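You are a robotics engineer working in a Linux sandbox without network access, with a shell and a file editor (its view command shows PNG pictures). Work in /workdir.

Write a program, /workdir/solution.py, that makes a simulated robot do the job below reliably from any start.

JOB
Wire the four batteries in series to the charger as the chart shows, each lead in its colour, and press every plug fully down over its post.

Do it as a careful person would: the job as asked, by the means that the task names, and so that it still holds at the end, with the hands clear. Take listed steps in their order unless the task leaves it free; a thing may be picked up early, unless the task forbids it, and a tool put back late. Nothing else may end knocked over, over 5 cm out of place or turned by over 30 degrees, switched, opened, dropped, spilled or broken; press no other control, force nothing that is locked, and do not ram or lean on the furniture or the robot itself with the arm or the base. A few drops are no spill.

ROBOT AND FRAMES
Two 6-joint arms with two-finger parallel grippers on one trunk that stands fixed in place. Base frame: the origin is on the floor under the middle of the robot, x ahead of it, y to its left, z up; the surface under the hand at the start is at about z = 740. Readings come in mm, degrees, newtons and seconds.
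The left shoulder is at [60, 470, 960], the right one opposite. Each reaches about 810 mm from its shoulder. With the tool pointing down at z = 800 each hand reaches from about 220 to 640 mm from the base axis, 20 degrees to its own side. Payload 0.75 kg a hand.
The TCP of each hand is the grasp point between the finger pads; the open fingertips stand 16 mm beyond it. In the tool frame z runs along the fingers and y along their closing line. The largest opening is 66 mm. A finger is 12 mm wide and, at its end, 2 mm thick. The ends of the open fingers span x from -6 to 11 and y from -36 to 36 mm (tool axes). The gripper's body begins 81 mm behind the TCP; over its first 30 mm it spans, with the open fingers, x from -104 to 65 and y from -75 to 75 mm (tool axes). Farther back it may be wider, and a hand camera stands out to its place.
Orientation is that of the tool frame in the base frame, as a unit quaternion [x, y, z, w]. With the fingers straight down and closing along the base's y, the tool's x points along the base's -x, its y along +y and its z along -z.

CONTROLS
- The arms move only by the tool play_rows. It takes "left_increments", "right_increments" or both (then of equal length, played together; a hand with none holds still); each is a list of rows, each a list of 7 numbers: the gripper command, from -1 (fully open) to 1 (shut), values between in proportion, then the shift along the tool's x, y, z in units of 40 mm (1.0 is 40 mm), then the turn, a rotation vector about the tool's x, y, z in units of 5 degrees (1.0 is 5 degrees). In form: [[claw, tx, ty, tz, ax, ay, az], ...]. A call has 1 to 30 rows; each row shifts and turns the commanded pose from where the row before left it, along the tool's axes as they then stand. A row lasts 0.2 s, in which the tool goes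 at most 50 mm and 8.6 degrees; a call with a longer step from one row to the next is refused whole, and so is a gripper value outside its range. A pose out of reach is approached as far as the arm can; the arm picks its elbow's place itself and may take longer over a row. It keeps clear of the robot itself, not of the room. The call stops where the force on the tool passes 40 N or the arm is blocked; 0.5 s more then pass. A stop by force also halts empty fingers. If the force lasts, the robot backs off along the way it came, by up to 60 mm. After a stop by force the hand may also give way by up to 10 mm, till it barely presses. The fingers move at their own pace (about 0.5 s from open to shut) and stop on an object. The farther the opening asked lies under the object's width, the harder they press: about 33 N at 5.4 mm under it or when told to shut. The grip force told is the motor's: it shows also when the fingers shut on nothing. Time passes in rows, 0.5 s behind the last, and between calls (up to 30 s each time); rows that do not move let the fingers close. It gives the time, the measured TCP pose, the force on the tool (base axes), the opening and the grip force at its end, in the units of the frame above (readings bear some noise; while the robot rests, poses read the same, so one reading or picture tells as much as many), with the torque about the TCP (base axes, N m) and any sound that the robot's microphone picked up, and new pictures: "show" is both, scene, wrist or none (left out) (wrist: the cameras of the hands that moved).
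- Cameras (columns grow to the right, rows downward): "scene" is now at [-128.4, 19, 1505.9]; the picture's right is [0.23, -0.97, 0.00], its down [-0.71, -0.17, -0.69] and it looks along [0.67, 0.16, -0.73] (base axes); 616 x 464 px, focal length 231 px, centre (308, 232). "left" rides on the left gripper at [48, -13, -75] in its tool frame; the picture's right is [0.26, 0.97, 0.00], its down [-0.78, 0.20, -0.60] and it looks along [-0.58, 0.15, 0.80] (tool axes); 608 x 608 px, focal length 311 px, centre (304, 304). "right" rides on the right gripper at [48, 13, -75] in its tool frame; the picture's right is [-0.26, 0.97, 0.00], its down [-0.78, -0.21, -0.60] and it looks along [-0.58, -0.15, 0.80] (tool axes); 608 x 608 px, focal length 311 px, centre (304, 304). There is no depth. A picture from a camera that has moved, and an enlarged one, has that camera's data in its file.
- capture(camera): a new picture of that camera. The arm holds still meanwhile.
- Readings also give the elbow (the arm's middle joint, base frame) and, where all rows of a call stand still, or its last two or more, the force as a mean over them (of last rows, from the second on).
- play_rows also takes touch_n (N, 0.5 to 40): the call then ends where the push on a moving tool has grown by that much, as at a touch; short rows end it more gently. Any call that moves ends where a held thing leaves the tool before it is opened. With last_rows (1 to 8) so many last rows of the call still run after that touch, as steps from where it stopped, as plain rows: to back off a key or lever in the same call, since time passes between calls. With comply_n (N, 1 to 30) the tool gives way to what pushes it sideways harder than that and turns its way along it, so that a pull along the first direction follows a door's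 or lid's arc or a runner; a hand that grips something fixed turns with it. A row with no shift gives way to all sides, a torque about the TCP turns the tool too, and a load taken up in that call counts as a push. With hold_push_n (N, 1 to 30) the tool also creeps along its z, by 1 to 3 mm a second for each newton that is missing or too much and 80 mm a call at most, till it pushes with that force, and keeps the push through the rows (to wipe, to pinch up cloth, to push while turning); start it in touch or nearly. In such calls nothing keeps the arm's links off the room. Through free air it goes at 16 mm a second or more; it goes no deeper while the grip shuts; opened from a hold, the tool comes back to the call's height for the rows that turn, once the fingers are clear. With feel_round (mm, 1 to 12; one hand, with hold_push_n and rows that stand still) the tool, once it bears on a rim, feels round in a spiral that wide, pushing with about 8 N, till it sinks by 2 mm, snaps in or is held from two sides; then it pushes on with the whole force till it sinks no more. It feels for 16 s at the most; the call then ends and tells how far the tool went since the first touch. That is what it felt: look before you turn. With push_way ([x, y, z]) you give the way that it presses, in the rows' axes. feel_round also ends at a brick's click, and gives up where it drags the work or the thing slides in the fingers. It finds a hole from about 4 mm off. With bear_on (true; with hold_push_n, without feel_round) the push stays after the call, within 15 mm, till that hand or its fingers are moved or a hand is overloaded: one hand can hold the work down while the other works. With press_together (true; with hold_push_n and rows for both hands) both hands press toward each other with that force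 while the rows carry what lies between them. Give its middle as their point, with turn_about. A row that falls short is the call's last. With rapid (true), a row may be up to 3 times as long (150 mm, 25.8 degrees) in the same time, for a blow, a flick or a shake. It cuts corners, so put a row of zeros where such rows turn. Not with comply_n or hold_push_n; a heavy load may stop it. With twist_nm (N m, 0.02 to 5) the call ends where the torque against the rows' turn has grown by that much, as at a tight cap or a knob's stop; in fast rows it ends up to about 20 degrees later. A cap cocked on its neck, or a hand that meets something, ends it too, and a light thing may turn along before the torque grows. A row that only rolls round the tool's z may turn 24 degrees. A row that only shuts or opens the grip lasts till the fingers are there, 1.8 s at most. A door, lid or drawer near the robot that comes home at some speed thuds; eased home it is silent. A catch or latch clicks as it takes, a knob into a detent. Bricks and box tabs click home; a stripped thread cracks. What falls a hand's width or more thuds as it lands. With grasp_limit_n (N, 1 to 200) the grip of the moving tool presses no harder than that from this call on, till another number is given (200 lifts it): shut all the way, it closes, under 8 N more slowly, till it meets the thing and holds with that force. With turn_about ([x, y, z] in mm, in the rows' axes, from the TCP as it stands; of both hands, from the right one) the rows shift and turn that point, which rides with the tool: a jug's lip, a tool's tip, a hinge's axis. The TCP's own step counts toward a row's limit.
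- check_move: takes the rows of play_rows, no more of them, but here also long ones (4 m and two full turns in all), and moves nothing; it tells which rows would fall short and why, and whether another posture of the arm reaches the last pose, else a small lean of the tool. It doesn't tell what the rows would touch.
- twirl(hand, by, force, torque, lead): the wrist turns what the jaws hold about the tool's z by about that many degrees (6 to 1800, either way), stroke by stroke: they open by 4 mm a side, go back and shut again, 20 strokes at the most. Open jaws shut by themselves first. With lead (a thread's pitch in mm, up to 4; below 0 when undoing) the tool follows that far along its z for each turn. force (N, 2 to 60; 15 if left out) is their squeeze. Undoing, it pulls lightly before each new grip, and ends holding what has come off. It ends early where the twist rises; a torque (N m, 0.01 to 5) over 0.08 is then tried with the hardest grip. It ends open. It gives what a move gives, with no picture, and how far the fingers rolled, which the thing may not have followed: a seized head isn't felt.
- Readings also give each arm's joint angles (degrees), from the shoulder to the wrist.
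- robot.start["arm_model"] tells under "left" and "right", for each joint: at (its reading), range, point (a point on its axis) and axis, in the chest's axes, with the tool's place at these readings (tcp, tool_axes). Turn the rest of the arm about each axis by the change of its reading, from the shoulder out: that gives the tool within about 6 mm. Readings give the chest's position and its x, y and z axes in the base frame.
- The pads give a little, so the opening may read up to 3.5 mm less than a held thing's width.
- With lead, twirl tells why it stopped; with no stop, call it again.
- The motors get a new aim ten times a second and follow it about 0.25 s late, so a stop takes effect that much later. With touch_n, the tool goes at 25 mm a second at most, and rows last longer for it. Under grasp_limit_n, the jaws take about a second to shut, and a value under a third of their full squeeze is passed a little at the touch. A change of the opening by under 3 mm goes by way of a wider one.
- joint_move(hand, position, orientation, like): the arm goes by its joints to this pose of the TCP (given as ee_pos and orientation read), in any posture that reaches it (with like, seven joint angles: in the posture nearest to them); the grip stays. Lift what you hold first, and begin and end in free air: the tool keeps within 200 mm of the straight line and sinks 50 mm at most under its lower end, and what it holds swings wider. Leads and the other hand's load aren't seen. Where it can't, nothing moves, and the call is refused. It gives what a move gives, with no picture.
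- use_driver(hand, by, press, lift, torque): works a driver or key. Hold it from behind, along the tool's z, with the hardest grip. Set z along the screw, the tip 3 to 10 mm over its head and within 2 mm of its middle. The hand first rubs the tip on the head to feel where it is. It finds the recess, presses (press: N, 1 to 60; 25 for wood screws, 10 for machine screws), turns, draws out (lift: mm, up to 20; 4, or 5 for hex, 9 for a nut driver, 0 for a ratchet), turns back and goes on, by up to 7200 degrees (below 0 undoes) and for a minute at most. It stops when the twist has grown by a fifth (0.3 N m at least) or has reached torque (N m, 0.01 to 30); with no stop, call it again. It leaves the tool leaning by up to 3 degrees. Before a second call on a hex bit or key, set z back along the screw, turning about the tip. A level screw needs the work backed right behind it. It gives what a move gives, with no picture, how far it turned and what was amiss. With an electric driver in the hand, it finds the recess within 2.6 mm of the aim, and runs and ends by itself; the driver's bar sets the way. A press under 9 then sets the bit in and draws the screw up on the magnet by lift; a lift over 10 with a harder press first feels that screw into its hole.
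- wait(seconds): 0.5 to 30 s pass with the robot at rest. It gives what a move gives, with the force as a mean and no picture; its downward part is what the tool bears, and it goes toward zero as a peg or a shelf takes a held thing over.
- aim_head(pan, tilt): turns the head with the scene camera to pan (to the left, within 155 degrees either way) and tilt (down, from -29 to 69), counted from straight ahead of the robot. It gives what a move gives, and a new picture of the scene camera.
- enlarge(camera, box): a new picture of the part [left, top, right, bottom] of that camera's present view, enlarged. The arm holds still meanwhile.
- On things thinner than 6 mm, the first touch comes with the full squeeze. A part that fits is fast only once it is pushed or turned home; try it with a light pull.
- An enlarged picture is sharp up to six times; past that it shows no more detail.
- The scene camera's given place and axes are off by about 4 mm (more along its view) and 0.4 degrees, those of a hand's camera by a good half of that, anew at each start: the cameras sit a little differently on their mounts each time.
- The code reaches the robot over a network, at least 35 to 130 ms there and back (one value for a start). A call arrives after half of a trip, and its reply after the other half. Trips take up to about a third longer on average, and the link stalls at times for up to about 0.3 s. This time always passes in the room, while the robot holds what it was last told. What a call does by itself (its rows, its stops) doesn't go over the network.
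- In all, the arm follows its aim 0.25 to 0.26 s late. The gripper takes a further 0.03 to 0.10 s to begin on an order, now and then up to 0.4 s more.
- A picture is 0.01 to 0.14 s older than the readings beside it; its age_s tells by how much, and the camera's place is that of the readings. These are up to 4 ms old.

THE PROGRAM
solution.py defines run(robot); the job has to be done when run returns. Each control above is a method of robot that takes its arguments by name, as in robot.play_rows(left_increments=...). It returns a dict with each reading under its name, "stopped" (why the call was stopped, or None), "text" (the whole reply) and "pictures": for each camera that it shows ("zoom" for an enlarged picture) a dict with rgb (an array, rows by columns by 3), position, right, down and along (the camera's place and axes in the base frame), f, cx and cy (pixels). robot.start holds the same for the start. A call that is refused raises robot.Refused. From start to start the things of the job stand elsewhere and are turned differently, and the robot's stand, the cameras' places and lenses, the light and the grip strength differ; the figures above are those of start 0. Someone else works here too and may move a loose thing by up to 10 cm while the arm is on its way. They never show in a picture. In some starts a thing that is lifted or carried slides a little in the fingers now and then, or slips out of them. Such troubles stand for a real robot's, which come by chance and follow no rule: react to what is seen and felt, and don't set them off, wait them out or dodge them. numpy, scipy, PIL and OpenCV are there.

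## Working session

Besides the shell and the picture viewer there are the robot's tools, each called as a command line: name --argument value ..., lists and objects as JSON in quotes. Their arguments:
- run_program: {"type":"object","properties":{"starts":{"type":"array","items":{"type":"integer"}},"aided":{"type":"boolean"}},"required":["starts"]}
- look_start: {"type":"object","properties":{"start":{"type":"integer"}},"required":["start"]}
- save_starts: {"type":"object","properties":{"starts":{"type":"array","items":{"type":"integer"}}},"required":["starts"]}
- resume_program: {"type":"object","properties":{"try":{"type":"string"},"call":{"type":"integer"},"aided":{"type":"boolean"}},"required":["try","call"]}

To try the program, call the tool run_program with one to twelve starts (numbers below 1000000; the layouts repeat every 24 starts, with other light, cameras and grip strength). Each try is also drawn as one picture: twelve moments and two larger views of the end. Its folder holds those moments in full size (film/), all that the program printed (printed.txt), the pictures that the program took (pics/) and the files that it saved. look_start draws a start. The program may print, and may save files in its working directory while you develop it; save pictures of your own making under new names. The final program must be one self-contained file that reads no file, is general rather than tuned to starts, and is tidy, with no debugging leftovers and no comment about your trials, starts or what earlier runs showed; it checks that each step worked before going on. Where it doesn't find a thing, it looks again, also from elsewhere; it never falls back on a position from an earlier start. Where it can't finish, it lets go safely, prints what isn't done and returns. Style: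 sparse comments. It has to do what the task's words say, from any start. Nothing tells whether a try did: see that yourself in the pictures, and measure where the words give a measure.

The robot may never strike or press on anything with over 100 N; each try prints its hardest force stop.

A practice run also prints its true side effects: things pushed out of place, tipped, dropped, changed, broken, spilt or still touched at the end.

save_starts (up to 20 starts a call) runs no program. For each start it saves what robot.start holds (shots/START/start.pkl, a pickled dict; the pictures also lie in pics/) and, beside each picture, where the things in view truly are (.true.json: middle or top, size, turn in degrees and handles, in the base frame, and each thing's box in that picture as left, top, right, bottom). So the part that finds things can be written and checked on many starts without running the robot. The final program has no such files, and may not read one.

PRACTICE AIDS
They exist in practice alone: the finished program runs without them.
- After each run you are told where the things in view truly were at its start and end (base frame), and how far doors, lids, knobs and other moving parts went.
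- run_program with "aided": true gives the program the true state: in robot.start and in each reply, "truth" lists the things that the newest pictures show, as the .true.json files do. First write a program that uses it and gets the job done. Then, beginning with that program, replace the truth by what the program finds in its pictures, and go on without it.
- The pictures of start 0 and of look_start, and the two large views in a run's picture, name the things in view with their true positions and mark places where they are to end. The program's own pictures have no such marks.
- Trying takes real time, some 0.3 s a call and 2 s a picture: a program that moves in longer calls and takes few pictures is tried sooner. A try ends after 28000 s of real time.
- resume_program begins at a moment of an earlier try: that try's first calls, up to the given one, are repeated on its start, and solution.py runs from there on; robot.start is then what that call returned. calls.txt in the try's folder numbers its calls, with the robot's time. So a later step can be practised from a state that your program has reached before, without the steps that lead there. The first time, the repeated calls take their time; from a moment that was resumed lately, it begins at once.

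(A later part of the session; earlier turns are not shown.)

```bash
cd /workdir && ls -la | head -80 && wc -l vis.py dev.py model.py see.py kin.py arm.py plan.py job.py && cat mk.sh sm.sh lg.sh
```

```text
total 808
drwxr-xr-x  7 agent agent  4096 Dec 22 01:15 .
drwxr-xr-x 22 root  root   4096 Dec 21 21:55 ..
-rw-r--r--  1 agent agent  2179 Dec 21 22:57 a.txt
-rw-r--r--  1 agent agent 13717 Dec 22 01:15 arm.py
-rw-r--r--  1 agent agent  8401 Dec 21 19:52 arm_v1.py
-rw-r--r--  1 agent agent 11381 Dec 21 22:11 arm_v2.py
-rw-r--r--  1 agent agent  2173 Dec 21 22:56 b.txt
-rw-r--r--  1 agent agent  3715 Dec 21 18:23 ba.pkl
-rw-r--r--  1 agent agent  4413 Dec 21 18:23 ba.py
-rw-r--r--  1 agent agent  2940 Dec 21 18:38 ba2.py
-rw-r--r--  1 agent agent  3928 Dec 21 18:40 ba3.pkl
-rw-r--r--  1 agent agent  4977 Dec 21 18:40 ba3.py
-rw-r--r--  1 agent agent  2115 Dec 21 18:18 base.py
-rw-r--r--  1 agent agent   966 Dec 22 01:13 d1.txt
-rw-r--r--  1 agent agent   941 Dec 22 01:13 d2.txt
-rw-r--r--  1 agent agent   590 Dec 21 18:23 dbg.py
-rw-r--r--  1 agent agent  1792 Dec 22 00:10 dev.py
-rw-r--r--  1 agent agent  2148 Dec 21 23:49 dry.txt
-rw-r--r--  1 agent agent   323 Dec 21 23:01 ed.py
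-rw-r--r--  1 agent agent  2229 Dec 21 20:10 exp.py
-rw-r--r--  1 agent agent   660 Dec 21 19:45 exp2.py
-rw-r--r--  1 agent agent  1114 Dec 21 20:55 exp3.py
-rw-r--r--  1 agent agent  1839 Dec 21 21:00 expA.py
-rw-r--r--  1 agent agent   851 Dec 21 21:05 expB.py
-rw-r--r--  1 agent agent  1574 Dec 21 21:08 expC.py
-rw-r--r--  1 agent agent   861 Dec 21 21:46 expD.py
-rw-r--r--  1 agent agent  1137 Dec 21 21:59 expE.py
-rw-r--r--  1 agent agent 20000 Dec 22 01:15 job.py
-rw-r--r--  1 agent agent 14416 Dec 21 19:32 job_v1.py
-rw-r--r--  1 agent agent 18021 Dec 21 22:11 job_v2.py
-rw-r--r--  1 agent agent 19113 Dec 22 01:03 job_v3.py
-rw-r--r--  1 agent agent  3052 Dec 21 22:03 kin.py
-rw-r--r--  1 agent agent   547 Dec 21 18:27 last.py
-rw-r--r--  1 agent agent  1054 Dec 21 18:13 lay.py
-rw-r--r--  1 agent agent   167 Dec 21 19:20 lg.sh
-rw-r--r--  1 agent agent  1024 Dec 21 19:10 lib.py
-rw-r--r--  1 agent agent   794 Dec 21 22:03 lib2.py
-rw-r--r--  1 agent agent   438 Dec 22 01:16 log.txt
-rw-r--r--  1 agent agent    77 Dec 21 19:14 mk.sh
-rw-r--r--  1 agent agent  3177 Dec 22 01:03 model.py
-rw-r--r--  1 agent agent   787 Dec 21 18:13 mont.py
-rw-r--r--  1 agent agent 83221 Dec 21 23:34 ok_033.py
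-rw-r--r--  1 agent agent 83549 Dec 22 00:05 ok_034.py
drwxr-xr-x  2 agent agent  4096 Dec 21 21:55 pics
-rw-r--r--  1 agent agent   413 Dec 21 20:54 pk.py
-rw-r--r--  1 agent agent 20420 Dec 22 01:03 plan.py
-rw-r--r--  1 agent agent  9892 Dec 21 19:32 plan_v1.py
-rw-r--r--  1 agent agent 12660 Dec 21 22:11 plan_v2.py
-rw-r--r--  1 agent agent 17854 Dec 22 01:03 plan_v3.py
-rw-r--r--  1 agent agent  1209 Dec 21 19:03 probe.py
drwxr-xr-x 54 agent agent  4096 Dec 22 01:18 runs
-rw-r--r--  1 agent agent 14682 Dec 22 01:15 see.py
-rw-r--r--  1 agent agent 14117 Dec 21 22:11 see_v2.py
-rw-r--r--  1 agent agent 14400 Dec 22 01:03 see_v3.py
drwxr-xr-x 26 agent agent  4096 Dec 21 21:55 shots
-rw-r--r--  1 agent agent   229 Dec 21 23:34 sm.sh
-rw-r--r--  1 agent agent 88360 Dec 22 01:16 solution.py
-rw-r--r--  1 agent agent  1210 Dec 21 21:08 st.py
drwxr-xr-x  3 agent agent  4096 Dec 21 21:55 start0
-rw-r--r--  1 agent agent   237 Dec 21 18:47 survey.py
-rw-r--r--  1 agent agent   718 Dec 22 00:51 sv.py
-rw-r--r--  1 agent agent   553 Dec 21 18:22 t1.py
-rw-r--r--  1 agent agent  1286 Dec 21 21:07 t10.py
-rw-r--r--  1 agent agent   474 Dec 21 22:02 t11.py
-rw-r--r--  1 agent agent  1136 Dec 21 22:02 t12.py
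-rw-r--r--  1 agent agent   676 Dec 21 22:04 t13.py
-rw-r--r--  1 agent agent  1178 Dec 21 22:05 t14.py
-rw-r--r--  1 agent agent   690 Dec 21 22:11 t15.py
-rw-r--r--  1 agent agent   694 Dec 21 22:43 t16.py
-rw-r--r--  1 agent agent  1009 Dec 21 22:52 t17.py
-rw-r--r--  1 agent agent  1536 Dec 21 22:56 t18.py
-rw-r--r--  1 agent agent   605 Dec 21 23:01 t19.py
-rw-r--r--  1 agent agent   751 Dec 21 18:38 t2.py
-rw-r--r--  1 agent agent  2272 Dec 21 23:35 t20.py
-rw-r--r--  1 agent agent  1466 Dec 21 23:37 t21.py
-rw-r--r--  1 agent agent  3100 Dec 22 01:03 t22.py
-rw-r--r--  1 agent agent  2318 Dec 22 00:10 t23.py
-rw-r--r--  1 agent agent   635 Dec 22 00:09 t24.py
  284 vis.py
   39 dev.py
   64 model.py
  279 see.py
   51 kin.py
  285 arm.py
  382 plan.py
  415 job.py
 1799 total
cat vis.py dev.py model.py see.py kin.py arm.py plan.py job.py > solution.py
# sm.sh glob : one line per event
for d in runs/$1; do echo "== $d"; grep -E 'PLAN|IMPASS|search|RETRY|FREE|second|TRAILS|margin|press' $d/log.txt | sed 's/  */ /g;s/\[ /[/g;s/ \]/]/g;s/\.\([] ]\)/\1/g' | cut -c1-${2:-170}; done
# lg.sh [run glob] : compact log of the last (or given) run
d=$(ls -d runs/${1:-*} | tail -1); grep -v 'CAL\|   rack' $d/log.txt | sed 's/  */ /g;s/\[ /[/g;s/ \]/]/g'
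```

```bash
cd /workdir && cat dev.py model.py
```

```text
DEBUG = 1
MOST_TROUBLES = 7
TROUBLES = []
def note(e):
    import traceback
    TROUBLES.append(e); log('RETRY', e if isinstance(e, Retry) else 'BUG ' + traceback.format_exc())
RESUME = None
import time, pickle, io, gzip
np.set_printoptions(precision=1, suppress=True, linewidth=220)
LOG = open('log.txt', 'w')
CALLS = [0]
def log(*a):
    print('%4d' % CALLS[0], *a, file=LOG, flush=True)
def desc(T): return 'p%s tilt %.0f boot %.0f/%.0f' % (T[:3, 3], angle(T[:3, 2], UP), heading(T[:3, 0]), 90 - angle(T[:3, 0], UP))
class Counting:
    def __init__(self, robot): self.r = robot; self.start = robot.start; self.Refused = robot.Refused
    def __getattr__(self, name):
        def call(**k):
            out = getattr(self.r, name)(**k); CALLS[0] += 1
            return out
        return call
_view_init = View.__init__
def _init(self, pic): _view_init(self, pic); self._pic = pic
def _get(self): return {k: v for k, v in self.__dict__.items() if k not in ('rgb', 'map')}
def _set(self, s): _view_init(self, s['_pic']); self.__dict__.update(s)
View.__init__, View.__getstate__, View.__setstate__ = _init, _get, _set
def checkpoint(tag, *state):
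    class P(pickle.Pickler):
        def persistent_id(self, o):
            if isinstance(o, Counting): return 'robot'
            if isinstance(o, type) and globals().get(o.__name__) is o and o.__module__ == View.__module__: return o.__name__
            if o is state[0].planner.tables: return 'tables'
    with open('ck_%04d_%s.pkl' % (CALLS[0], tag), 'wb') as f: P(f).dump((CALLS[0], state))
def restore(path, robot):
    class U(pickle.Unpickler):
        def persistent_load(self, name): return robot if name == 'robot' else {} if name == 'tables' else globals()[name]
    CALLS[0], state = U(open(path, 'rb')).load()
    return state

# ---------------------------------------------------------------- the things

TABLE = 740.0
EDGE = 280.0  # x of the table's front edge
TOP = 93.0  # battery lids above the table
SEAT = TOP + 17  # middle of a plug that is home
SPAN = 220.0  # a stretched lead, from plug to plug

# The rack's frame: origin on the table under its middle, x to the rear, y to the left.
BATTERIES = (142.5, 47.5, -47.5, -142.5)
POSTS = {'charger +': (0.0, 235.0), 'charger -': (0.0, -235.0),
         **{f'{n} {sign}': (x, y) for n, y in enumerate(BATTERIES, 1) for sign, x in (('-', -42.0), ('+', 42.0))}}

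# The chart, from right to left so that no lead arches over a post still to be used; nearer post first.
CHART = [('black', 'charger -', '4 -'), ('yellow', '3 -', '4 +'), ('yellow', '2 -', '3 +'),
         ('yellow', '1 -', '2 +'), ('red', 'charger +', '1 +')]

# Boxes round the batteries, their bar, the charger's posts, the charger, the tray, the plate and the table.
BLOCKS = np.array([[-56, 56, -177, 177, 0, TOP], [-10, 10, -205, 205, 0, TOP + 5], [-23, 23, 214, 256, 0, TOP],
                   [-23, 23, -256, -214, 0, TOP], [110, 260, -125, 125, 0, 85], [-66, 66, -190, 190, 0, 19],
                   [-72, 72, -276, 276, 0, 4], [-900, 900, -900, 900, -90, 0]])


def rack_parts():
    """Convex parts of the rack, each with its colour and the colour around it."""
    post = lathe([(4.96, 2), (4.96, 13.9), (4.35, 15.3), (2.9, 15.95)], 24)
    collar = lathe([(12.4, 0), (12.4, 1.95)])
    marks = (box(-40.5, -35.8, -28.4, -18.8, 0, 0), box(37.8, 48, -24.9, -22.5, 0, 0),
             box(41.7, 44.1, -28.9, -18.6, 0, 0), box(-55.4, -55.4, -17.1, 17.1, -62.4, -27.9),
             box(-9.2, 8.4, -34, 34, 2.9, 3.6))
    parts = [(post + [x, y, TOP], 'grey', None) for x, y in POSTS.values()]
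    for y in BATTERIES:
        lid = np.array([0, y, TOP])
        parts += [(collar + lid + [-42, 0, 0], 'black', 'green'), (collar + lid + [42, 0, 0], 'red', 'green'),
                  (bevelled(55.5, 34.35, -25, 0, 1.8) + lid, 'green', None)]
        parts += [(mark + lid, 'grey', 'green') for mark in marks]
    for colour, y in (('red', 235), ('black', -235)):
        parts.append((bevelled(22.2, 20.1, 4, TOP - 0.3, 4) + [0, y, 0], colour, None))
    return parts + [(box(-22.5, -22.5, -244, -226, TOP - 30.1, TOP - 21.5), 'grey', 'black')]


RACK = rack_parts()

# A plug's frame: origin in its middle, z to its top, x along the boot where the cable leaves it.
PLUG = lathe([(10.4, -15), (11, -14.2), (11, 13.2), (10.5, 14.5), (9.2, 15)])
BOOT = lathe([(4.7, 9), (3.0, 20.5)], 16)[:, [2, 0, 1]] - [0, 0, 3]

FINGER = np.array([[x, y, 15.67] for x in (-4.8, 5.16) for y in (0.05, 1.64)]
                  + [[x, y, -32] for x in (-21.19, 15.28) for y in (4.41, 20.81)])
FINGER_ROOT = np.array([[x, y, z] for x, z in ((-28, -50), (22, -48), (20, -62), (-20, -62)) for y in (5.5, 32)])


def fingers(width, shape=FINGER):
    return [(shape + [0, width / 2, 0]) * [1, side, 1] for side in (1, -1)]


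def plug_parts(colour):
    return [(PLUG, colour, None), (BOOT, colour, None)]


def resting_height(plug):
    return TABLE + 15 * abs(plug[2, 2]) + 11 * norm(plug[:2, 2])
```

```bash
cd /workdir && cat plan.py
```

```text
# ---------------------------------------------------------------- planning

def grips():
    """Ways to hold a plug, as the fingers' frame in the plug's, and the cost of each.

    Third comes how the plug leans, with each grip, when it is set down on the table.
    """
    frames, costs, leans = [], [], []
    for azimuth in range(0, 360, 10):
        aside = abs(wrap(2 * azimuth)) / 2
        for tilt in range(-50, 66, 5):
            R = ori(azimuth, tilt)
            # With the boot under a finger only the plug's top can be held.
            over_boot = 4.3 + 4.7 * abs(R[2, 2]) + 5 * abs(R[2, 0])
            height, depth, cost = (3, 7 + 3.5 * ramp(abs(tilt), 25, 40), (aside / 40) ** 2) if aside <= 30 else (over_boot, 11, 3)
            frames.append(frame(R, UP * height - depth * R[:, 2]))
            costs.append(cost + min(((tilt - 30) / 22) ** 2, 2 + abs(tilt - 30) / 30))
            lean = np.clip(tilt - np.clip(tilt, -22, 35), -22, 22)
            leans.append(frame(Rot.from_rotvec(lean * R[:, 1], degrees=True).as_matrix(), UP * (1 + abs(lean) / 7)))
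    return np.array(frames), np.array(costs), np.array(leans)


GRIPS, GRIP_COST, LEANS = grips()
AROUND = np.arange(-180, 180, 10)
LANDING = 197.0  # this far from a post the free plug of a lead is set down,
LAID = 160.0  # and to about this distance it is drawn
SKEWS = (-45, 45)  # the boot on the post is turned so far from that way, to tip the free plug to a known side
LYING = ((21, 25), (30, 58), (37, 10), (54, 10), (75, 5))  # how it may then lie: turn of its top, rise of its boot
STOOD = 172.0  # this far from the post it stands upright
HANG = 270.0  # a plug this high above the table has its mate hanging free,
OVERHANG = 50.0  # this far out along the boot
TIPS = np.vstack([P[:4] * (1 - t) + P[4:] * t for P in fingers(OPEN) + fingers(21) for t in (0, 0.3)])
BODY = np.vstack([P[:4] * (1 - t) + P[4:] * t for P in fingers(OPEN) for t in (0.65, 1)] + fingers(OPEN, FINGER_ROOT)
                 + [lattice(-15, 15, -75, 75, -77, -77), lattice(35, 65, -30, 30, -79, -79),
                    lattice(65, 65, -30, 30, -110, -110), lattice(-115, -60, -21, 21, -95, -95),
                    lattice(-115, -115, -21, 21, -135, -135), box(-30, 30, -30, 30, -175, -135)])
JAW = lattice(0, 0, -24, 24, 15, 15, 8)


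def yaw(T):
    """Which way a plug's boot would point if it were stood up."""
    return heading(swing(T[:3, 2], UP) @ T[:3, 0])


def placed(poses, P):
    return P @ np.swapaxes(poses[:, :3, :3], 1, 2) + poses[:, None, :3, 3]


def likeness(poses, T):
    """3 for a pose that is turned as T is, 2.7 at about 30 degrees from it."""
    return np.einsum('nij,ij->n', poses[:, :3, :3], T[:3, :3])


def landings(anchor, skew):
    """The poses that the free plug may come to rest in, given the plug on the post."""
    side, way = np.sign(skew), heading(anchor[:3, 0]) - 0.82 * skew
    if not skew:
        return [turned(way + 180, (*(anchor[:3, 3] + STOOD * toward(way))[:2], TABLE + 15))]
    poses = []
    for turn, rise in LYING:
        z, x = toward(way + side * turn), turned(way + side * (turn + 90), back=rise)[:3, 0]
        poses.append(frame(np.column_stack([x, np.cross(z, x), z]), (*(anchor[:3, 3] + LAID * toward(way))[:2], TABLE + 11)))
    return poses


class Plan:
    """One pick and place, to a post or to the table. goal is the plug's pose at the end, landing its mate's place."""

    def __init__(self, cost, arm=None, plug=None, grip=None, goal=None, post=None, landing=None):
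        self.cost, self.arm, self.plug, self.grip = cost, arm, plug, grip
        self.goal, self.post, self.landing = goal, post, landing

    def route(self, start, held):
        """The hand's way from having lifted the plug to holding it above its goal."""
        if self.landing is not None:
            return self.laying(start, held)
        if self.post:
            return self.circling(start, shifted(self.goal, UP * 70) @ inv(held))
        return self.arm.sweep(start, shifted(self.goal, UP * 30) @ inv(held))

    def laying(self, start, held):
        """Lift the lead till its free plug hangs, set that down and draw it along."""
        arm, plug = self.arm, self.plug
        tail = plug.mate.at if plug.mate else np.array([EDGE + 10, plug.at[1], TABLE])
        back = unit((plug.at - tail) * [1, 1, 0])
        radius = min(norm(plug.at - tail), 205)
        rise = [tail + radius * (back * np.cos(a) + UP * np.sin(a)) for a in np.radians((25, 42, 60, 77))]
        rise = [p for p in rise if p[2] > start[2, 3]] + [np.append((tail + 45 * back)[:2], TABLE + HANG)]
        lift = [arm.within_reach(frame(start[:3, :3], p)) for p in rise]
        boot = toward(yaw(self.goal))
        over = (self.landing - OVERHANG * boot)[:2]
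        end = self.goal[:3, 3] + (20 * boot + 40 * UP if self.post else 20 * UP)
        way = [*np.linspace((*over, TABLE + HANG), (*over, TABLE + 205), 6), *np.linspace((*over, TABLE + 205), end, 10)]
        down = [arm.within_reach(frame(self.goal[:3, :3], p) @ inv(held)) for p in way]
        return lift + arm.sweep(lift[-1], down[0]) + down[:1] * 4 + down

    def circling(self, start, end):
        """Take a lead's second plug up and round the first."""
        arm, anchor = self.arm, self.plug.anchor
        out, to = start[:3, 3] - anchor, end[:3, 3] - anchor
        way = unit(out * [1, 1, 0])
        lift = [frame(start[:3, :3], anchor + way * min(s, out @ way) + UP * h) for s, h in ((160, -10), (125, 80))]
        lift = [arm.within_reach(T) for T in lift if T[2, 3] > start[2, 3]] or [start]
        out = lift[-1][:3, 3] - anchor

        def track(t):
            flat = toward(heading(out) + t * wrap(heading(to) - heading(out)))
            return anchor + flat * ((1 - t) * norm(out[:2]) + t * norm(to[:2])) + UP * ((1 - t) * out[2] + t * to[2])

        return lift + arm.sweep(lift[-1], end, track)


def cheapest(plans):
    return min(plans, key=lambda plan: plan.cost, default=Plan(np.inf))


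class Planner:
    def __init__(self, arms, rack):
        self.arms, self.rack = arms, rack
        self.plugs, self.tables = [], {}
        self.laid = {post: [] for post in POSTS}  # the ways in which a lead has already been laid from each post
        self.forgive()

    def forgive(self):
        self.blame = {arm: np.zeros(len(GRIPS)) for arm in self.arms}
        self.stood = 0

    def shun(self, plan):
        """Make the grips that are like one that has failed dearer."""
        self.blame[plan.arm] += 2 * ramp(likeness(GRIPS, plan.grip), 2.7, 3)

    def update(self, plugs):
        if [p for p in plugs if p.post] != self.posted():
            self.tables = {}
        self.plugs = plugs

    def post(self, name):
        return apply(self.rack, (*POSTS[name], SEAT))

    def posted(self, but=None):
        return [p for p in self.plugs if p.post and p is not but]

    def loose(self, but):
        """The plugs on the table, but for those of one lead."""
        return [p for p in self.plugs if not p.post and p not in (but, but.mate)]

    def room(self, P, plugs=(), blocks=BLOCKS):
        """Distance of points from the table, the rack and the plugs."""
        Q = apply(inv(self.rack), P).astype(np.float32)
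        d = np.full(Q.shape[:-1], np.inf)
        for block in blocks.astype(np.float32):
            d = np.minimum(d, norm(np.maximum(np.maximum(block[::2] - Q, Q - block[1::2]), 0)))
        for plug in plugs:
            for ball in plug.balls():
                d = np.minimum(d, norm(P - ball[:3]) - ball[3])
        return d

    def nearness(self, hands, plugs, blocks=BLOCKS):
        cost = np.zeros(len(hands))
        for P, least, enough in ((TIPS, 0.01, 3), (BODY, 4, 18)):
            ok = np.isfinite(cost)
            if ok.any():
                near = [p for p in plugs if norm(hands[ok, :3, 3] - p.at).min() < norm(P).max() + 50]
                d = self.room(placed(hands[ok], P), near, blocks).min(1)
                cost[ok] += np.where(d > least, 4 * ramp(d, enough, least) ** 2, np.inf)
        return cost

    def risk(self, arm, hands, plugs):
        """Cost of hand poses: it grows near joint limits and near things."""
        margin = arm.margin(hands)
        cost = np.where(margin > 0, 3 * ramp(margin, 14, 0) ** 2 + 4 * ramp(margin, 4, 0), np.inf)
        cost[margin > 0] += self.nearness(hands[margin > 0], plugs)
        return cost

    def access(self, arm, hands, plugs):
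        """The same for poses that are reached and left along the fingers."""
        cost = np.where(hands[:, 2, 2] < -0.4, 0, np.inf)
        for height in (0, 25, 48, 70):
            ok = np.isfinite(cost)
            if not ok.any():
                break
            T = hovering(hands[ok], height)
            if height:
                free = self.room(placed(T, BODY), plugs).min(1) > 5
                if height < 70:
                    free &= np.minimum(arm.margin(T), arm.margin(frame(p=UP * 0.73 * height) @ hands[ok])) > 0
                cost[ok] += np.where(free, 0, np.inf)
            else:
                cost[ok] = self.risk(arm, T, plugs)
        return cost

    def crowding(self, hands, others):
        """Cost of hand poses near loose plugs, or with the cable of one between the fingers."""
        cost = self.nearness(hands, others, BLOCKS[:0])
        cables = [p.cable for p in others if p.mate]
        if cables and len(hands):
            apart = norm((placed(hands, JAW)[:, :, None] - np.vstack(cables))[..., :2]).min((1, 2))
            cost += 10 * ramp(apart, 16, 8)
        return cost

    def grasp(self, arm, pose, plugs, anchor=None):
        """Cost of each grip on a plug, whose cable may rise to an anchor."""
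        hands = pose @ GRIPS
        cost = GRIP_COST + self.access(arm, hands, plugs)
        ok = np.isfinite(cost)
        if anchor is not None and ok.any():
            cable = (arch(pose, anchor)[2::3] - hands[ok, None, :3, 3]) @ hands[ok, :3, :3]
            cost[ok] += 4 * ramp(norm(cable[:, :, None] - BODY).min((1, 2)), 22, 10)
        return cost

    def take(self, arm, plug):
        """Cost of each grip on a plug where it is; the one that the hand is ready for comes cheaper."""
        hands = plug.pose @ GRIPS
        anchor = None if plug.anchor is None else plug.mate.pose
        cost = self.grasp(arm, plug.pose, self.posted(plug) + [plug.mate] * bool(plug.mate), anchor) + self.blame[arm]
        ok = np.isfinite(cost)
        cost[ok] += self.crowding(hands[ok], self.loose(plug))
        if norm(arm.hand[:3, 3] - plug.at) < 110:
            cost -= 0.8 * ramp(likeness(hands, arm.hand), 2.5, 3)
        return cost

    def put(self, arm, post):
        """Cost of holding a plug on a post, by the way its boot points and by grip, and the wrist's winding."""
        if (arm, post) not in self.tables:
            hands = np.array([turned(a, self.post(post)) for a in AROUND])[:, None] @ GRIPS[None]
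            cost = self.risk(arm, hands, [p for p in self.posted() if p.post != post])
            cost[arm.margin(frame(p=UP * 70) @ hands) < 0] = np.inf
            cost += 6 * ramp(GRIPS[:, 2, 0], -0.2, 0.2) + np.where(GRIPS[:, 2, 0] > 0.2, np.inf, 0)  # fingers hide the post
            ok = np.isfinite(cost)
            cameras = (hands[ok] @ inv(arm.tips) @ arm.camera)[:, None, :3, :]
            rays = apply(self.rack, lattice(-55, 55, -176, 176, TOP, TOP)) - UP * 25 - cameras[..., 3]
            in_view = np.sum(unit(rays) * cameras[..., 2], -1) > 0.72
            cost[ok] += 5 * ramp(np.sum(in_view * ramp(norm(rays), 330, 150), -1), 14, 2)
            self.tables[arm, post] = cost, arm.winding(hands)
        return self.tables[arm, post]

    def closing(self, arm, pose, anchor, post):
        """Cost of bringing a lead's second plug from pose to a post, the first being home at anchor."""
        cost, winding = self.put(arm, post)
        before, after = heading(anchor[:3, 3] - pose[:3, 3]), heading(anchor[:3, 3] - self.post(post))
        bow = wrap(AROUND - after)
        natural = wrap(after - before) + bow - wrap(yaw(pose) - before)
        best_bow = np.clip(-wrap(yaw(anchor) - after - 180), -55, 55)
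        # The wrist has to turn the way that does not wind the cable up.
        unwound = abs(winding - arm.winding(pose @ GRIPS) - natural[:, None]) < 150
        return np.where(unwound, cost + (((bow - best_bow) / 45) ** 2)[:, None], np.inf)

    def second(self, plug, post):
        plans = []
        for arm in self.arms:
            cost = self.take(arm, plug) + self.closing(arm, plug.pose, plug.mate.pose, post)
            a, g = np.unravel_index(cost.argmin(), cost.shape)
            plans.append(Plan(cost[a, g], arm, plug, GRIPS[g], turned(AROUND[a], self.post(post)), post))
        return cheapest(plans)

    def chances(self, post, other, skew):
        """The best hand poses for taking a free plug on to the other post, and their cost.

        They are given for each way that the boot on the first post may point, and each of its landings.
        """
        if (post, other, skew) not in self.tables:
            arms = [arm for arm in self.arms if self.put(arm, other)[0].min() < 12]
            table = self.tables[post, other, skew] = {}
            for i, boot in enumerate(AROUND):
                anchor = turned(boot, self.post(post))
                poses = landings(anchor, skew)
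                spot = poses[0][:3, 3]
                if arms and self.room(spot + UP * 70, (), BLOCKS[:5]) > 48 and spot[0] < self.rack[0, 3]:
                    plugs = [p for p in self.posted() if p.post != post] + [Plug(None, anchor)]
                    costs = np.array([np.min([self.grasp(arm, pose, plugs, anchor)
                                              + self.closing(arm, pose, anchor, other).min(0) for arm in arms], 0)
                                      for pose in poses])
                    best = costs.argsort(1)[:, :20]
                    table[i] = np.array(poses)[:, None] @ GRIPS[best], np.take_along_axis(costs, best, 1)
        return self.tables[post, other, skew]

    def outlook(self, post, other, skew, others):
        """For each way that a first plug's boot may point, the likely cost of the second among other loose plugs."""
        expected = np.full(len(AROUND), np.inf)
        for i, (hands, costs) in self.chances(post, other, skew).items():
            ok, costs = costs < 16, np.minimum(costs, 16)
            costs[ok] += self.crowding(hands[ok], others)
            expected[i] = np.minimum(costs.min(1), 16).mean()
        beside = np.minimum(expected, 14)
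        return (4 * expected + np.roll(beside, 1) + np.roll(beside, -1)) / 6

    def clutter(self, P, others):
        """Cost of laying a lead along the points P among other loose plugs."""
        cost = 0.0
        if others:
            cost += 8 * ramp(min(norm((P - p.at)[:, :2]).min() for p in others), 65, 25) ** 2
            cables = [p.cable for p in others if p.mate]
            if cables:
                cost += 2.5 * ramp(norm((P[:, None] - np.vstack(cables))[..., :2]).min(), 28, 10)
        return cost + 20 * ramp(P[:, 0].min() - EDGE, 45, 10)

    def first(self, plug, post, other):
        """Bring a lead's first plug to a post, and lay the second where it can be taken next."""
        here, others, plans = self.post(post), self.loose(plug), []
        takes = [self.take(arm, plug) for arm in self.arms]
        for skew in SKEWS:
            draws = [here + np.outer((LAID, LANDING), toward(boot - skew)) for boot in AROUND]
            laying = self.outlook(post, other, skew, others) + [self.clutter(P, others) for P in draws]
            for azimuth in self.laid[post]:
                laying += 4 * ramp(abs(wrap(AROUND - skew - azimuth)), 25, 5)
            for arm, take in zip(self.arms, takes):
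                if (arm, post, skew) not in self.tables:
                    high = np.array([turned(boot, P[1] - OVERHANG * toward(boot) + UP * (HANG - SEAT))
                                     for boot, P in zip(AROUND, draws)])
                    self.tables[arm, post, skew] = 4 * ramp(arm.margin(high[:, None] @ GRIPS[None]), 2, -12)
                cost = take + self.put(arm, post)[0] + self.tables[arm, post, skew] + laying[:, None]
                a, g = np.unravel_index(cost.argmin(), cost.shape)
                plans.append(Plan(cost[a, g], arm, plug, GRIPS[g], turned(AROUND[a], here), post, draws[a][1]))
        return cheapest(plans)

    def stand(self, plug, other):
        """Stand a lead's free plug upright, where it can be taken on to the other post."""
        anchor, others, plans = plug.mate, self.loose(plug), []
        outlooks = self.outlook(anchor.post, other, 0, others)
        for arm in self.arms:
            take = self.take(arm, plug)
            g = np.nonzero(take < 14)[0]
            for a, outlook in zip(AROUND, outlooks):
                astray = abs(wrap(a - yaw(anchor.pose)))
                if not len(g) or astray > 45 or outlook > 12:
                    continue
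                (upright,) = landings(turned(a, anchor.at), 0)
                for twist in (-20, 0, 20):
                    goals = upright @ turned(twist) @ LEANS[g]
                    hands = goals @ GRIPS[g]
                    turn = abs(arm.joints(hands) - arm.joints(plug.pose @ GRIPS[g])).max(1)
                    cost = (take[g] + self.access(arm, hands, self.posted() + others) + 20 * ramp(turn, 110, 190) + outlook
                            + self.clutter(upright[None, :3, 3], others) + (astray / 25) ** 2 + abs(twist) / 20 + 3 * self.stood)
                    plans.append(Plan(cost.min(), arm, plug, GRIPS[g[cost.argmin()]], goals[cost.argmin()]))
        return cheapest(plans)

    def again(self, plug):
        """Press a plug on a post once more."""
        a = abs(wrap(AROUND - yaw(plug.pose))).argmin()
        costs = [GRIP_COST + self.put(arm, plug.post)[0][a] + self.blame[arm] for arm in self.arms]
        return cheapest(Plan(cost.min(), arm, plug, GRIPS[cost.argmin()], plug.pose, plug.post)
                        for arm, cost in zip(self.arms, costs))

    def aside(self, plug, near):
        """Lay a lead out afresh, both plugs upright, on a free part of the table near a given point."""
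        spots, others = [], self.loose(plug)
        for x in range(320, 471, 25):
            for y in range(-450, 451, 50):
                for a in (-110, -90, -70, 70, 90, 110):
                    line = np.array([x, y, TABLE + 15]) + np.outer(np.linspace(0, SPAN, 12), toward(a))
                    cost = norm((line.mean(0) - near)[:2]) / 100 + 10 * ramp(self.room(line + UP * 60).min(), 70, 40)
                    spots.append((cost + 2 * self.clutter(line, others), turned(a, line[0])))
        spots = sorted(spots, key=lambda spot: spot[0])[:30]
        plans = []
        for arm in self.arms:
            take = self.take(arm, plug)
            g = take.argsort()[:60]
            for cost, goal in spots:
                hands = goal @ LEANS[g] @ GRIPS[g]
                high = frame(p=goal[:3, 0] * (SPAN - 10) + UP * HANG) @ hands
                cost = cost + take[g] + self.access(arm, hands, self.posted(plug) + others) + 4 * ramp(arm.margin(high), 2, -12)
                k = g[cost.argmin()]
                plans.append(Plan(cost.min(), arm, plug, GRIPS[k], goal @ LEANS[k], None, apply(goal, (SPAN + 40, 0, 0))))
        return cheapest(plans)

    def passable(self, plan):
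        """Whether the arm can go the whole way without the hand touching the rack or its plugs."""
        start = shifted(plan.plug.pose @ plan.grip, UP * 35)
        path = straight(start, plan.route(start, inv(plan.grip)), 40)
        posted = self.posted(plan.plug)
        log('   route room %.0f' % self.room(placed(path, BODY), posted).min(), 'n', len(path))
        return plan.arm.can_follow(path) and self.room(placed(path, BODY), posted).min() > 2

    def adapt(self, plan):
        """Turn the goal about its post a little, if the way that the plug has come to be held calls for it."""
        turns = np.array([0, -8, 8, -16, 16, -24, 24])
        goals = np.array([plan.goal @ turned(a) for a in turns])
        hands = goals @ inv(plan.arm.held)
        cost = self.risk(plan.arm, hands, self.posted(plan.plug)) + abs(turns) / 10
        plan.goal = goals[np.argmin(cost + 10 * ramp(plan.arm.margin(frame(p=UP * 60) @ hands), 1, -4))]
```

```bash
cd /workdir && cat job.py
```

```text
# ---------------------------------------------------------------- the job

MOST_STEPS = 30


class Job:
    def __init__(self, robot):
        self.robot = robot
        self.arms = [Arm(robot, 'left'), Arm(robot, 'right')]
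        self.home = {}  # post -> the plug on it
        self.plugs = []
        self.head = self.levelled = self.rack = self.bench = self.planner = self.plan = None

    def undone(self):
        return [post for _, *posts in CHART for post in posts if not (post in self.home and self.home[post].firm)]

    def next_link(self):
        """The colour and posts of the first lead that is not yet in place, and its plug that is, if any."""
        for colour, *posts in CHART:
            plugs = [self.home[post] for post in posts if post in self.home]
            if len(plugs) < 2:
                return colour, posts, plugs[0] if plugs else None

    # ------------------------------------------------------------ looking

    def overview(self):
        """The bench from the head, joined from three enlarged pictures."""
        head = self.head
        far, near = head.project(np.array([[660, 0, TABLE + 140], [250, 0, TABLE]]))
        top, bottom = int(far[1]), int(near[1])
        width = min(int(np.ceil((bottom - top) * head.w / head.h)), head.w // 3)
        lefts = (head.w - 3 * width) // 2 + width * np.arange(3)
        tiles = [self.robot.enlarge(camera='scene', box=[int(x), top, int(x + width), bottom])['pictures']['zoom']
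                 for x in lefts]
        return View({**tiles[0], 'rgb': np.hstack([tile['rgb'] for tile in tiles])})

    def prepare(self):
        """Find the rack, and learn from it where the head's camera and the hands truly are."""
        for pan, tilt in ((0, 50), (0, 44), (10, 54), (-10, 54)):
            self.head = View(self.robot.aim_head(pan=pan, tilt=tilt)['pictures']['scene'])
            view = self.overview()
            seen = find_rack(view)
            if seen is not None:
                break
        else:
            raise Retry('the batteries are not in sight')
        self.rack = turned(heading(seen[:3, 0]), view.on_plane(view.project(seen[:3, 3]), TABLE))
        self.levelled = self.rack @ inv(seen) @ view.T
        for arm in self.arms:
            arm.find_rack(arm.first_view, self.rack, 45)
        self.planner = Planner(self.arms, self.rack)
        return view

    def survey(self):
        """With the hands out of the way, see that no plug has risen from its post and where the others lie."""
        for arm in self.arms:
            arm.park()
        view = self.bench = self.overview() if self.planner else self.prepare()
        view.T = self.levelled
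        for post, plug in list(self.home.items()):
            plug.mate = None
            proud = standing_proud(view, plug)
            if proud is None:
                del self.home[post]
            elif plug.proud is None:
                plug.proud = proud
            elif proud > plug.proud + 2.5:
                plug.firm = False
        open_ends = [self.home[a] if a in self.home else self.home[b] for _, a, b in CHART
                     if (a in self.home) != (b in self.home)]
        loose = []
        for colour in ('red', 'yellow', 'black'):
            missing = sum(post not in self.home for c, *posts in CHART if c == colour for post in posts)
            if missing:
                loose += loose_plugs(view, self.rack, colour, missing)
        for plug in loose:
            plug.lead = next((p.lead for p in self.plugs if p.colour == plug.colour and norm(p.at - plug.at) < 12), None)
        pair_up(view, loose + open_ends)
        self.plugs = list(self.home.values()) + loose
        self.planner.update(self.plugs)
        log('survey', *('%s%s%.2f/%.0f%s' % (p.colour[0], p.at[:2].round().astype(int), p.share, angle(p.pose[:3, 2], UP), '~%.1f' % p.link if p.mate else '?') for p in loose))
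        for p in loose:  #dev
            if p.mate and p.mate.post: log('  FREE', p.mate.post, 'D %.0f az %.0f' % (norm((p.at - p.mate.at)[:2]), heading(p.at - p.mate.at)), desc(p.pose), 'top rel %.0f' % wrap(heading(p.pose[:3, 2]) - heading(p.at - p.anchor)), 'share %.2f link %.2f' % (p.share, p.link))

    def search(self):
        """If the head does not see the plug that is needed next, look for it with the hands' cameras."""
        colour, _, anchor = self.next_link()
        for arm in self.arms:
            if anchor.mate if anchor else any(p.colour == colour and not p.post for p in self.plugs):
                return
            arm.travel(arm.lookout, look=True)
            view = arm.look()
            arm.find_rack(view, self.rack, 45)
            arm.park()
            found = [plug for plug in loose_plugs(view, self.rack, colour, 6)
                     if all(norm(plug.at - p.at) > 30 for p in self.plugs)][:1]
            log('  search', arm.side, *(desc(p.pose) for p in found))
            if anchor:
                pair_up(view, found + [anchor])
            self.plugs += found

    def inspect(self, arm, plug):
        """Look at a plug from above it, and settle which way it lies."""
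        view = arm.look()
        if plug.post:
            return self.bearings(arm, view, plug.post, 45)
        scale = view.scale(plug.at)
        expected = view.project(plug.at)
        allowed = cv2.circle(np.zeros_like(view.hidden), tuple(map(int, expected)), int(45 * scale), 1, -1)
        spots = blobs(view, plug.colour, 11 * scale, allowed)
        if not spots:
            raise Retry(f'the {plug.colour} plug is no longer where it was')
        spot = min(spots, key=lambda uv: norm(uv - expected))
        centre = view.eye + view.ray(spot) * norm(plug.at - view.eye)
        plug.sights = plug.sights[:1] + plug.sights[1:][-1:] + [(view, centre)]
        poses, share = fit_plug(*zip(*plug.sights), plug.colour, plug.anchor)
        log('  inspect %.2f' % share, desc(poses[-1]), 'off', poses[-1][:3, 3] - plug.at)
        if share < 0.35 or norm(poses[-1][:3, 3] - plug.at) > 28:
            raise Retry(f'the {plug.colour} plug is no longer where it was')
        plug.pose[:3, :3] = poses[-1][:3, :3]
        plug.pose[2, 3] = resting_height(plug.pose)
        arm.shift(plug.at - poses[-1][:3, 3])

    def bearings(self, arm, view, post, span):
        view.hidden |= view.mask(*(apply(p.pose, PLUG) for p in self.home.values()), grow=2)
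        if not any(arm.find_rack(view, self.rack, s, (*POSTS[post], TOP)) for s in (span, 60)):
            raise Retry('the rack is not in sight')

    def see_held(self, arm, view, colour):
        """Follow the plug in the fingers, where it may have slid or turned."""
        parts, last = plug_parts(colour), arm.hand @ arm.held
        (seen,), ((hits, n),) = fit([view], parts, [last], (2, 5), (12, 8, 5, 3, 2, 2), joined=True)
        if hits < 0.62 * n:
            starts = [align(view, parts, arm.hand @ turned(0, back=a) @ arm.held, 40) for a in (-30, -15, 0, 15, 30)]
            fits = [fit([view], parts, [last], (5, 15), (12, 8, 5, 3, 2, 2), starts=[T], joined=True) for T in starts]
            (seen,), ((hits, n),) = max(fits, key=lambda found: found[1][0] @ [1, -0.62])
        held = inv(arm.hand) @ seen
        log('  held', held[:3, 3], held[:3, 2] * 57.3, '%.0f/%.0f' % (hits, n))
        if hits >= 0.62 * n:
            arm.held = held
        view.hidden |= view.mask(*(apply(arm.hand @ arm.held, P) for P in (PLUG, BOOT)), grow=2)

    def sight(self, plan, span=0):
        """The held plug in the frame of its seat, as the hand's camera sees the two."""
        arm = plan.arm
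        view = arm.look()
        self.see_held(arm, view, plan.plug.colour)
        self.bearings(arm, view, plan.post, span)
        D = inv(frame(p=plan.goal[:3, 3])) @ arm.hand @ arm.held
        log('  foot', apply(D, (0, 0, -15)) + [0, 0, 15], 'lean', D[:2, 2] * 57.3, 'F', arm.force)
        return D

    # ------------------------------------------------------------ choosing

    def above(self, plug):
        """The loose leads that lie on this plug's lead."""
        return [p for p in self.plugs if p.mate and not p.post and not p.mate.post and p not in (plug, plug.mate)
                and lies_under(self.bench, plug, p)]

    def close_link(self, anchor, other):
        """Bring the free plug to the other post; failing that, stand it up or lay the whole lead anew."""
        planner = self.planner
        if anchor.mate:
            plan = planner.second(anchor.mate, other)
            if plan.cost > 11:
                stand = planner.stand(anchor.mate, other)
                log('  second %.1f stand %.1f' % (plan.cost, stand.cost))
                if stand.cost < min(plan.cost + 2, 20):
                    return stand
            if plan.cost < 17:
                return plan
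        return planner.first(anchor, anchor.post, other)

    def open_link(self, colour, posts):
        """Bring a lead's first plug to a post; failing that, lay that lead or one lying on it elsewhere."""
        planner = self.planner
        ends = [p for p in self.plugs if p.colour == colour and not p.post]
        free = [p for p in ends if p.mate and not self.above(p)]
        orders = [(a, b) for a, b in (posts, posts[::-1]) if POSTS[a][0] <= 0]
        # A plug whose mate is not seen goes first, for that may lie on the batteries.
        for group in ([p for p in ends if not p.mate], free):
            plans = [planner.first(p, *order) for p in group for order in orders]
            for plan in plans:
                if colour == 'yellow' and plan.plug.mate:  # leads are used up from the right, as the posts are
                    plan.cost += (plan.plug.at[1] + plan.plug.mate.at[1]) / 300
            plan = cheapest(plans)
            if plan.cost > 24:
                plan = cheapest(planner.aside(p, planner.post(posts[0]) * [0.72, 0.7, 1]) for p in group)
            if plan.cost < np.inf:
                return plan
        return cheapest(planner.aside(p, (p.at + p.mate.at) / 2) for end in ends if end.mate for p in self.above(end))

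    def miswired(self):
        """The later plug of a link, if the cable from one of its posts turns out to end in a loose plug."""
        for colour, *posts in CHART:
            if all(post in self.home for post in posts):
                for plug, post in product((p for p in self.plugs if p.colour == colour and not p.post), posts):
                    if trace(self.bench, colour, self.home[post].pose, plug.pose)[1] > max(0.85, plug.link + 0.15):
                        return self.home[posts[1]]

    def choose(self):
        for plug in self.home.values():
            if not plug.firm:
                return self.planner.again(plug)
        colour, posts, anchor = self.next_link()
        stray = self.miswired()
        for _ in range(5):
            if stray:
                plan = self.planner.aside(stray, stray.at * [0.65, 1, 1])
            elif anchor:
                plan = self.close_link(anchor, posts[posts[0] == anchor.post])
            else:
                plan = self.open_link(colour, posts)
            if plan.cost == np.inf:
                break
            if self.planner.passable(plan):
                return plan
            log('  IMPASSABLE', plan.arm.side, plan.post, '%.1f' % plan.cost)
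            self.planner.shun(plan)
        raise Retry(f'no way to take a {colour} lead')

    # ------------------------------------------------------------ handling

    def approach(self):
        """Go above the next plug and look, till the look bears the plan out."""
        plan = self.choose()
        for _ in range(5):
            self.plan, arm, plug = plan, plan.arm, plan.plug
            log('PLAN', arm.side, plug.colour, desc(plug.pose), '->', plan.post or plan.goal[:3, 3], 'boot %.0f' % yaw(plan.goal), '' if plan.landing is None else 'lay %.0f' % heading(plan.landing - plan.goal[:3, 3]), 'cost %.1f' % plan.cost, 'grip az %.0f tilt %.0f' % (heading(-plan.grip[:3, 0]), np.degrees(np.arcsin(-plan.grip[2, 0]))), arm.joints(plug.pose @ plan.grip).round())
            for other in self.arms:
                if other is not arm:
                    other.park()
            arm.claw = OPEN_CLAW
            arm.travel(arm.within_reach(hovering(plug.pose @ plan.grip, 70)), look=True)
            before = plug.pose.copy()
            self.inspect(arm, plug)
            if gap(before, plug.pose)[1] > 5:
                plan = self.choose()
            if plan.arm is arm and plan.plug is plug and gap(arm.hand, plug.pose @ plan.grip)[1] < 22:
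                return plan
        raise Retry(f'no good view of the {plug.colour} plug')

    def pick(self, plan):
        arm, plug = plan.arm, plan.plug
        parts = plug_parts(plug.colour)
        for height in (28, 0, 0, 0, 0):
            arm.move(hovering(plug.pose @ plan.grip, height), step=10, look=True)
            view = arm.look()
            if plug.post:
                self.bearings(arm, view, plug.post, 20)
            else:
                (seen,), ((hits, n),) = fit([view], parts, [plug.pose], (6, 3), (14, 10, 8, 5, 3, 2, 2),
                                            starts=[align(view, parts, plug.pose, 25)], joined=True)
                if hits < 0.35 * n:
                    raise Retry(f'lost sight of the {plug.colour} plug')
                arm.shift(plug.at - seen[:3, 3])
                plug.pose[:3, :3] = seen[:3, :3]
            miss = (inv(plug.pose @ plan.grip) @ arm.hand)[:3, 3]
            log('  near', height, plug.post or '%.0f/%.0f' % (hits, n), desc(plug.pose), 'miss', miss)
            if not height and norm(miss * [1, 0.5, 1]) < 3:
                break
        arm.grip(1)
        log('  width', arm.width)
        if not 17 < arm.width < 25:
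            raise Retry(f'the fingers missed the {plug.colour} plug')
        arm.held = inv(arm.hand) @ plug.pose
        arm.held[:3, :3] = swing(arm.held[:3, 2], arm.held[:3, 2] * [1, 0, 1]) @ arm.held[:3, :3]
        arm.held[1, 3] = 0
        arm.trail, arm.free_lag = [arm.hand], arm.lag.copy()

    def lift(self, plan):
        arm, plug = plan.arm, plan.plug
        if plug.post:
            del self.home[plug.post]
            plug.post, plug.firm = None, False
            arm.move(shifted(arm.hand, UP * 8), step=2, push=-10)
        arm.move(shifted(arm.hand, UP * 35), step=8, look=True)
        self.see_held(arm, arm.look(), plug.colour)

    def mount(self, plan):
        """Lower the held plug over the tip of its post."""
        arm = plan.arm

        def lower(height, aim, span=0):
            if arm.margin(plan.goal @ inv(arm.held)) < 0.5:
                self.planner.adapt(plan)
            arm.move(shifted(plan.goal, (*aim, height)) @ inv(arm.held), step=6, look=True)
            return apply(self.sight(plan, span), (0, 0, -15)) - (*aim, -15)

        with suppress(Retry):  # from this high the rack may be out of view
            self.sight(plan, 45)
        for aim in [(0, 0)] * 3 + [(2.5, 0), (-2.5, 0), (0, 2.5), (0, -2.5)]:
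            lower(31, aim, 25)
            lower(24, aim)
            if norm(lower(18.5, aim)[:2]) < 2.5 and lower(7, aim)[2] < 11.5:
                return
        raise Retry(f'the {plan.plug.colour} plug does not go onto {plan.post}')

    def insert(self, plan):
        """Push the held plug down its post as far as the fingers' friction allows."""
        arm, plug = plan.arm, plan.plug
        plug.pose, plug.post = turned(yaw(arm.hand @ arm.held), plan.goal[:3, 3]), plan.post
        self.home[plan.post] = plug
        if plan.landing is not None:
            self.planner.laid[plan.post].append(heading(plan.landing - plug.at))
        arm.sink((plan.goal @ inv(arm.held))[:3, :3], arm.held[:3, 3], plug.at, (2, 4, 6, 8, 10), 1.0)
        arm.let_go(NARROW_CLAW)

    def see_posted(self, arm, plug):
        """The pose of a plug on its post, which may lean and stand proud."""
        view = arm.look()
        hidden = view.hidden.copy()
        self.bearings(arm, view, plug.post, 20)
        view.hidden = hidden
        seen = on_post(view, plug)
        if seen is None:
            del self.home[plug.post]
            raise Retry(f'the {plug.colour} plug did not stay on {plug.post}')
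        return seen

    def press(self, arm, plug):
        """Press on top of a plug with shut fingers, and see and feel that it is fully down."""
        R = arm.hand[:3, :3]
        tip = FINGER[0 if R[2, 0] > 0 else 2] * [1, 0, 1]
        top = plug.at + 15 * UP
        for force in (20, 26, 26):
            arm.move(frame(R, top + 14 * UP - R @ tip), step=10)
            arm.grip(1, look=True)
            seen = self.see_posted(arm, plug)
            aim = apply(seen, (0, 0, 17))
            if norm(seen[:3, 3] - plug.at) < 3.5:
                aim[:2] = top[:2]
            for _ in range(3):
                arm.move(frame(R, aim - R @ tip), step=4)
                if norm((apply(arm.hand, tip) - aim)[:2]) < 2.5:
                    break
            arm.sink(R, tip, top, (5, 12, force), -5)
            self.bearings(arm, arm.look(), plug.post, 20)
            felt = apply(arm.hand, tip) - top
            log('  press', felt, 'F', arm.force)
            plug.pose, plug.proud = turned(yaw(seen), plug.at), None
            plug.firm = -3 < felt[2] < 2.2 and norm(felt[:2]) < 9
            arm.move(arm.hand)
            if plug.firm:
                break
        arm.move(hovering(arm.hand, 30), step=15)
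        if not plug.firm:
            raise Retry(f'the {plug.colour} plug does not go fully down on {plug.post}')
        self.planner.forgive()

    def step(self):
        for arm in self.arms:
            arm.trail = []
        if self.next_link():
            self.search()
        plan = self.plan = self.approach()
        arm, plug = plan.arm, plan.plug
        if plug.post and not plug.firm:
            return self.press(arm, plug)
        self.pick(plan)
        self.lift(plan)
        if plan.post:
            self.planner.adapt(plan)
        arm.move(*plan.route(arm.hand, arm.held), step=22, look=bool(plan.post))
        if plan.post:
            checkpoint('mount', self, plan)
            self.mount(plan)
            self.insert(plan)
            self.press(arm, plug)
        else:
            self.planner.stood += 1
            arm.move(shifted(plan.goal, UP * 8) @ inv(arm.held), step=8)
            arm.move(plan.goal @ inv(arm.held), step=4)
            arm.let_go()
            arm.move(hovering(arm.hand, 40), step=10)

    def recover(self):
        """Put back what is held and get the hands clear, as far as each move allows."""
        plan = self.plan
        if plan:
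            self.planner.shun(plan)
            if plan.post and plan.arm.trail and plan.post not in self.home:
                # The plug may have ended on the post; the next survey tells.
                self.home[plan.post] = Plug(plan.plug.colour, plan.goal, plan.post)
        for arm in self.arms:
            for action in (arm.put_back, arm.withdraw, arm.resume, arm.park):
                try:
                    action()
                except (Retry, self.robot.Refused) as trouble:
                    print('While getting clear:', trouble)


def run(robot):
    robot = Counting(robot)  #dev
    job = Job(robot)
    if RESUME: job = restore(RESUME, robot)[0]  #dev
    for _ in range(MOST_STEPS):
        job.plan = None
        if job.planner: checkpoint('step', job)
        if len(TROUBLES) > MOST_TROUBLES: break  #dev
        try:
            job.survey()
            if not job.undone():
                print('All plugs are down on their posts.')
                return
            checkpoint('plan', job)
            job.step()
        except Exception as trouble:
            print('Starting the step anew:', trouble)
            note(trouble)  #dev
            job.recover()
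    for arm in job.arms:
        arm.park()
    print('Not done: no plug is known to be fully down on', ', '.join(job.undone()))
```

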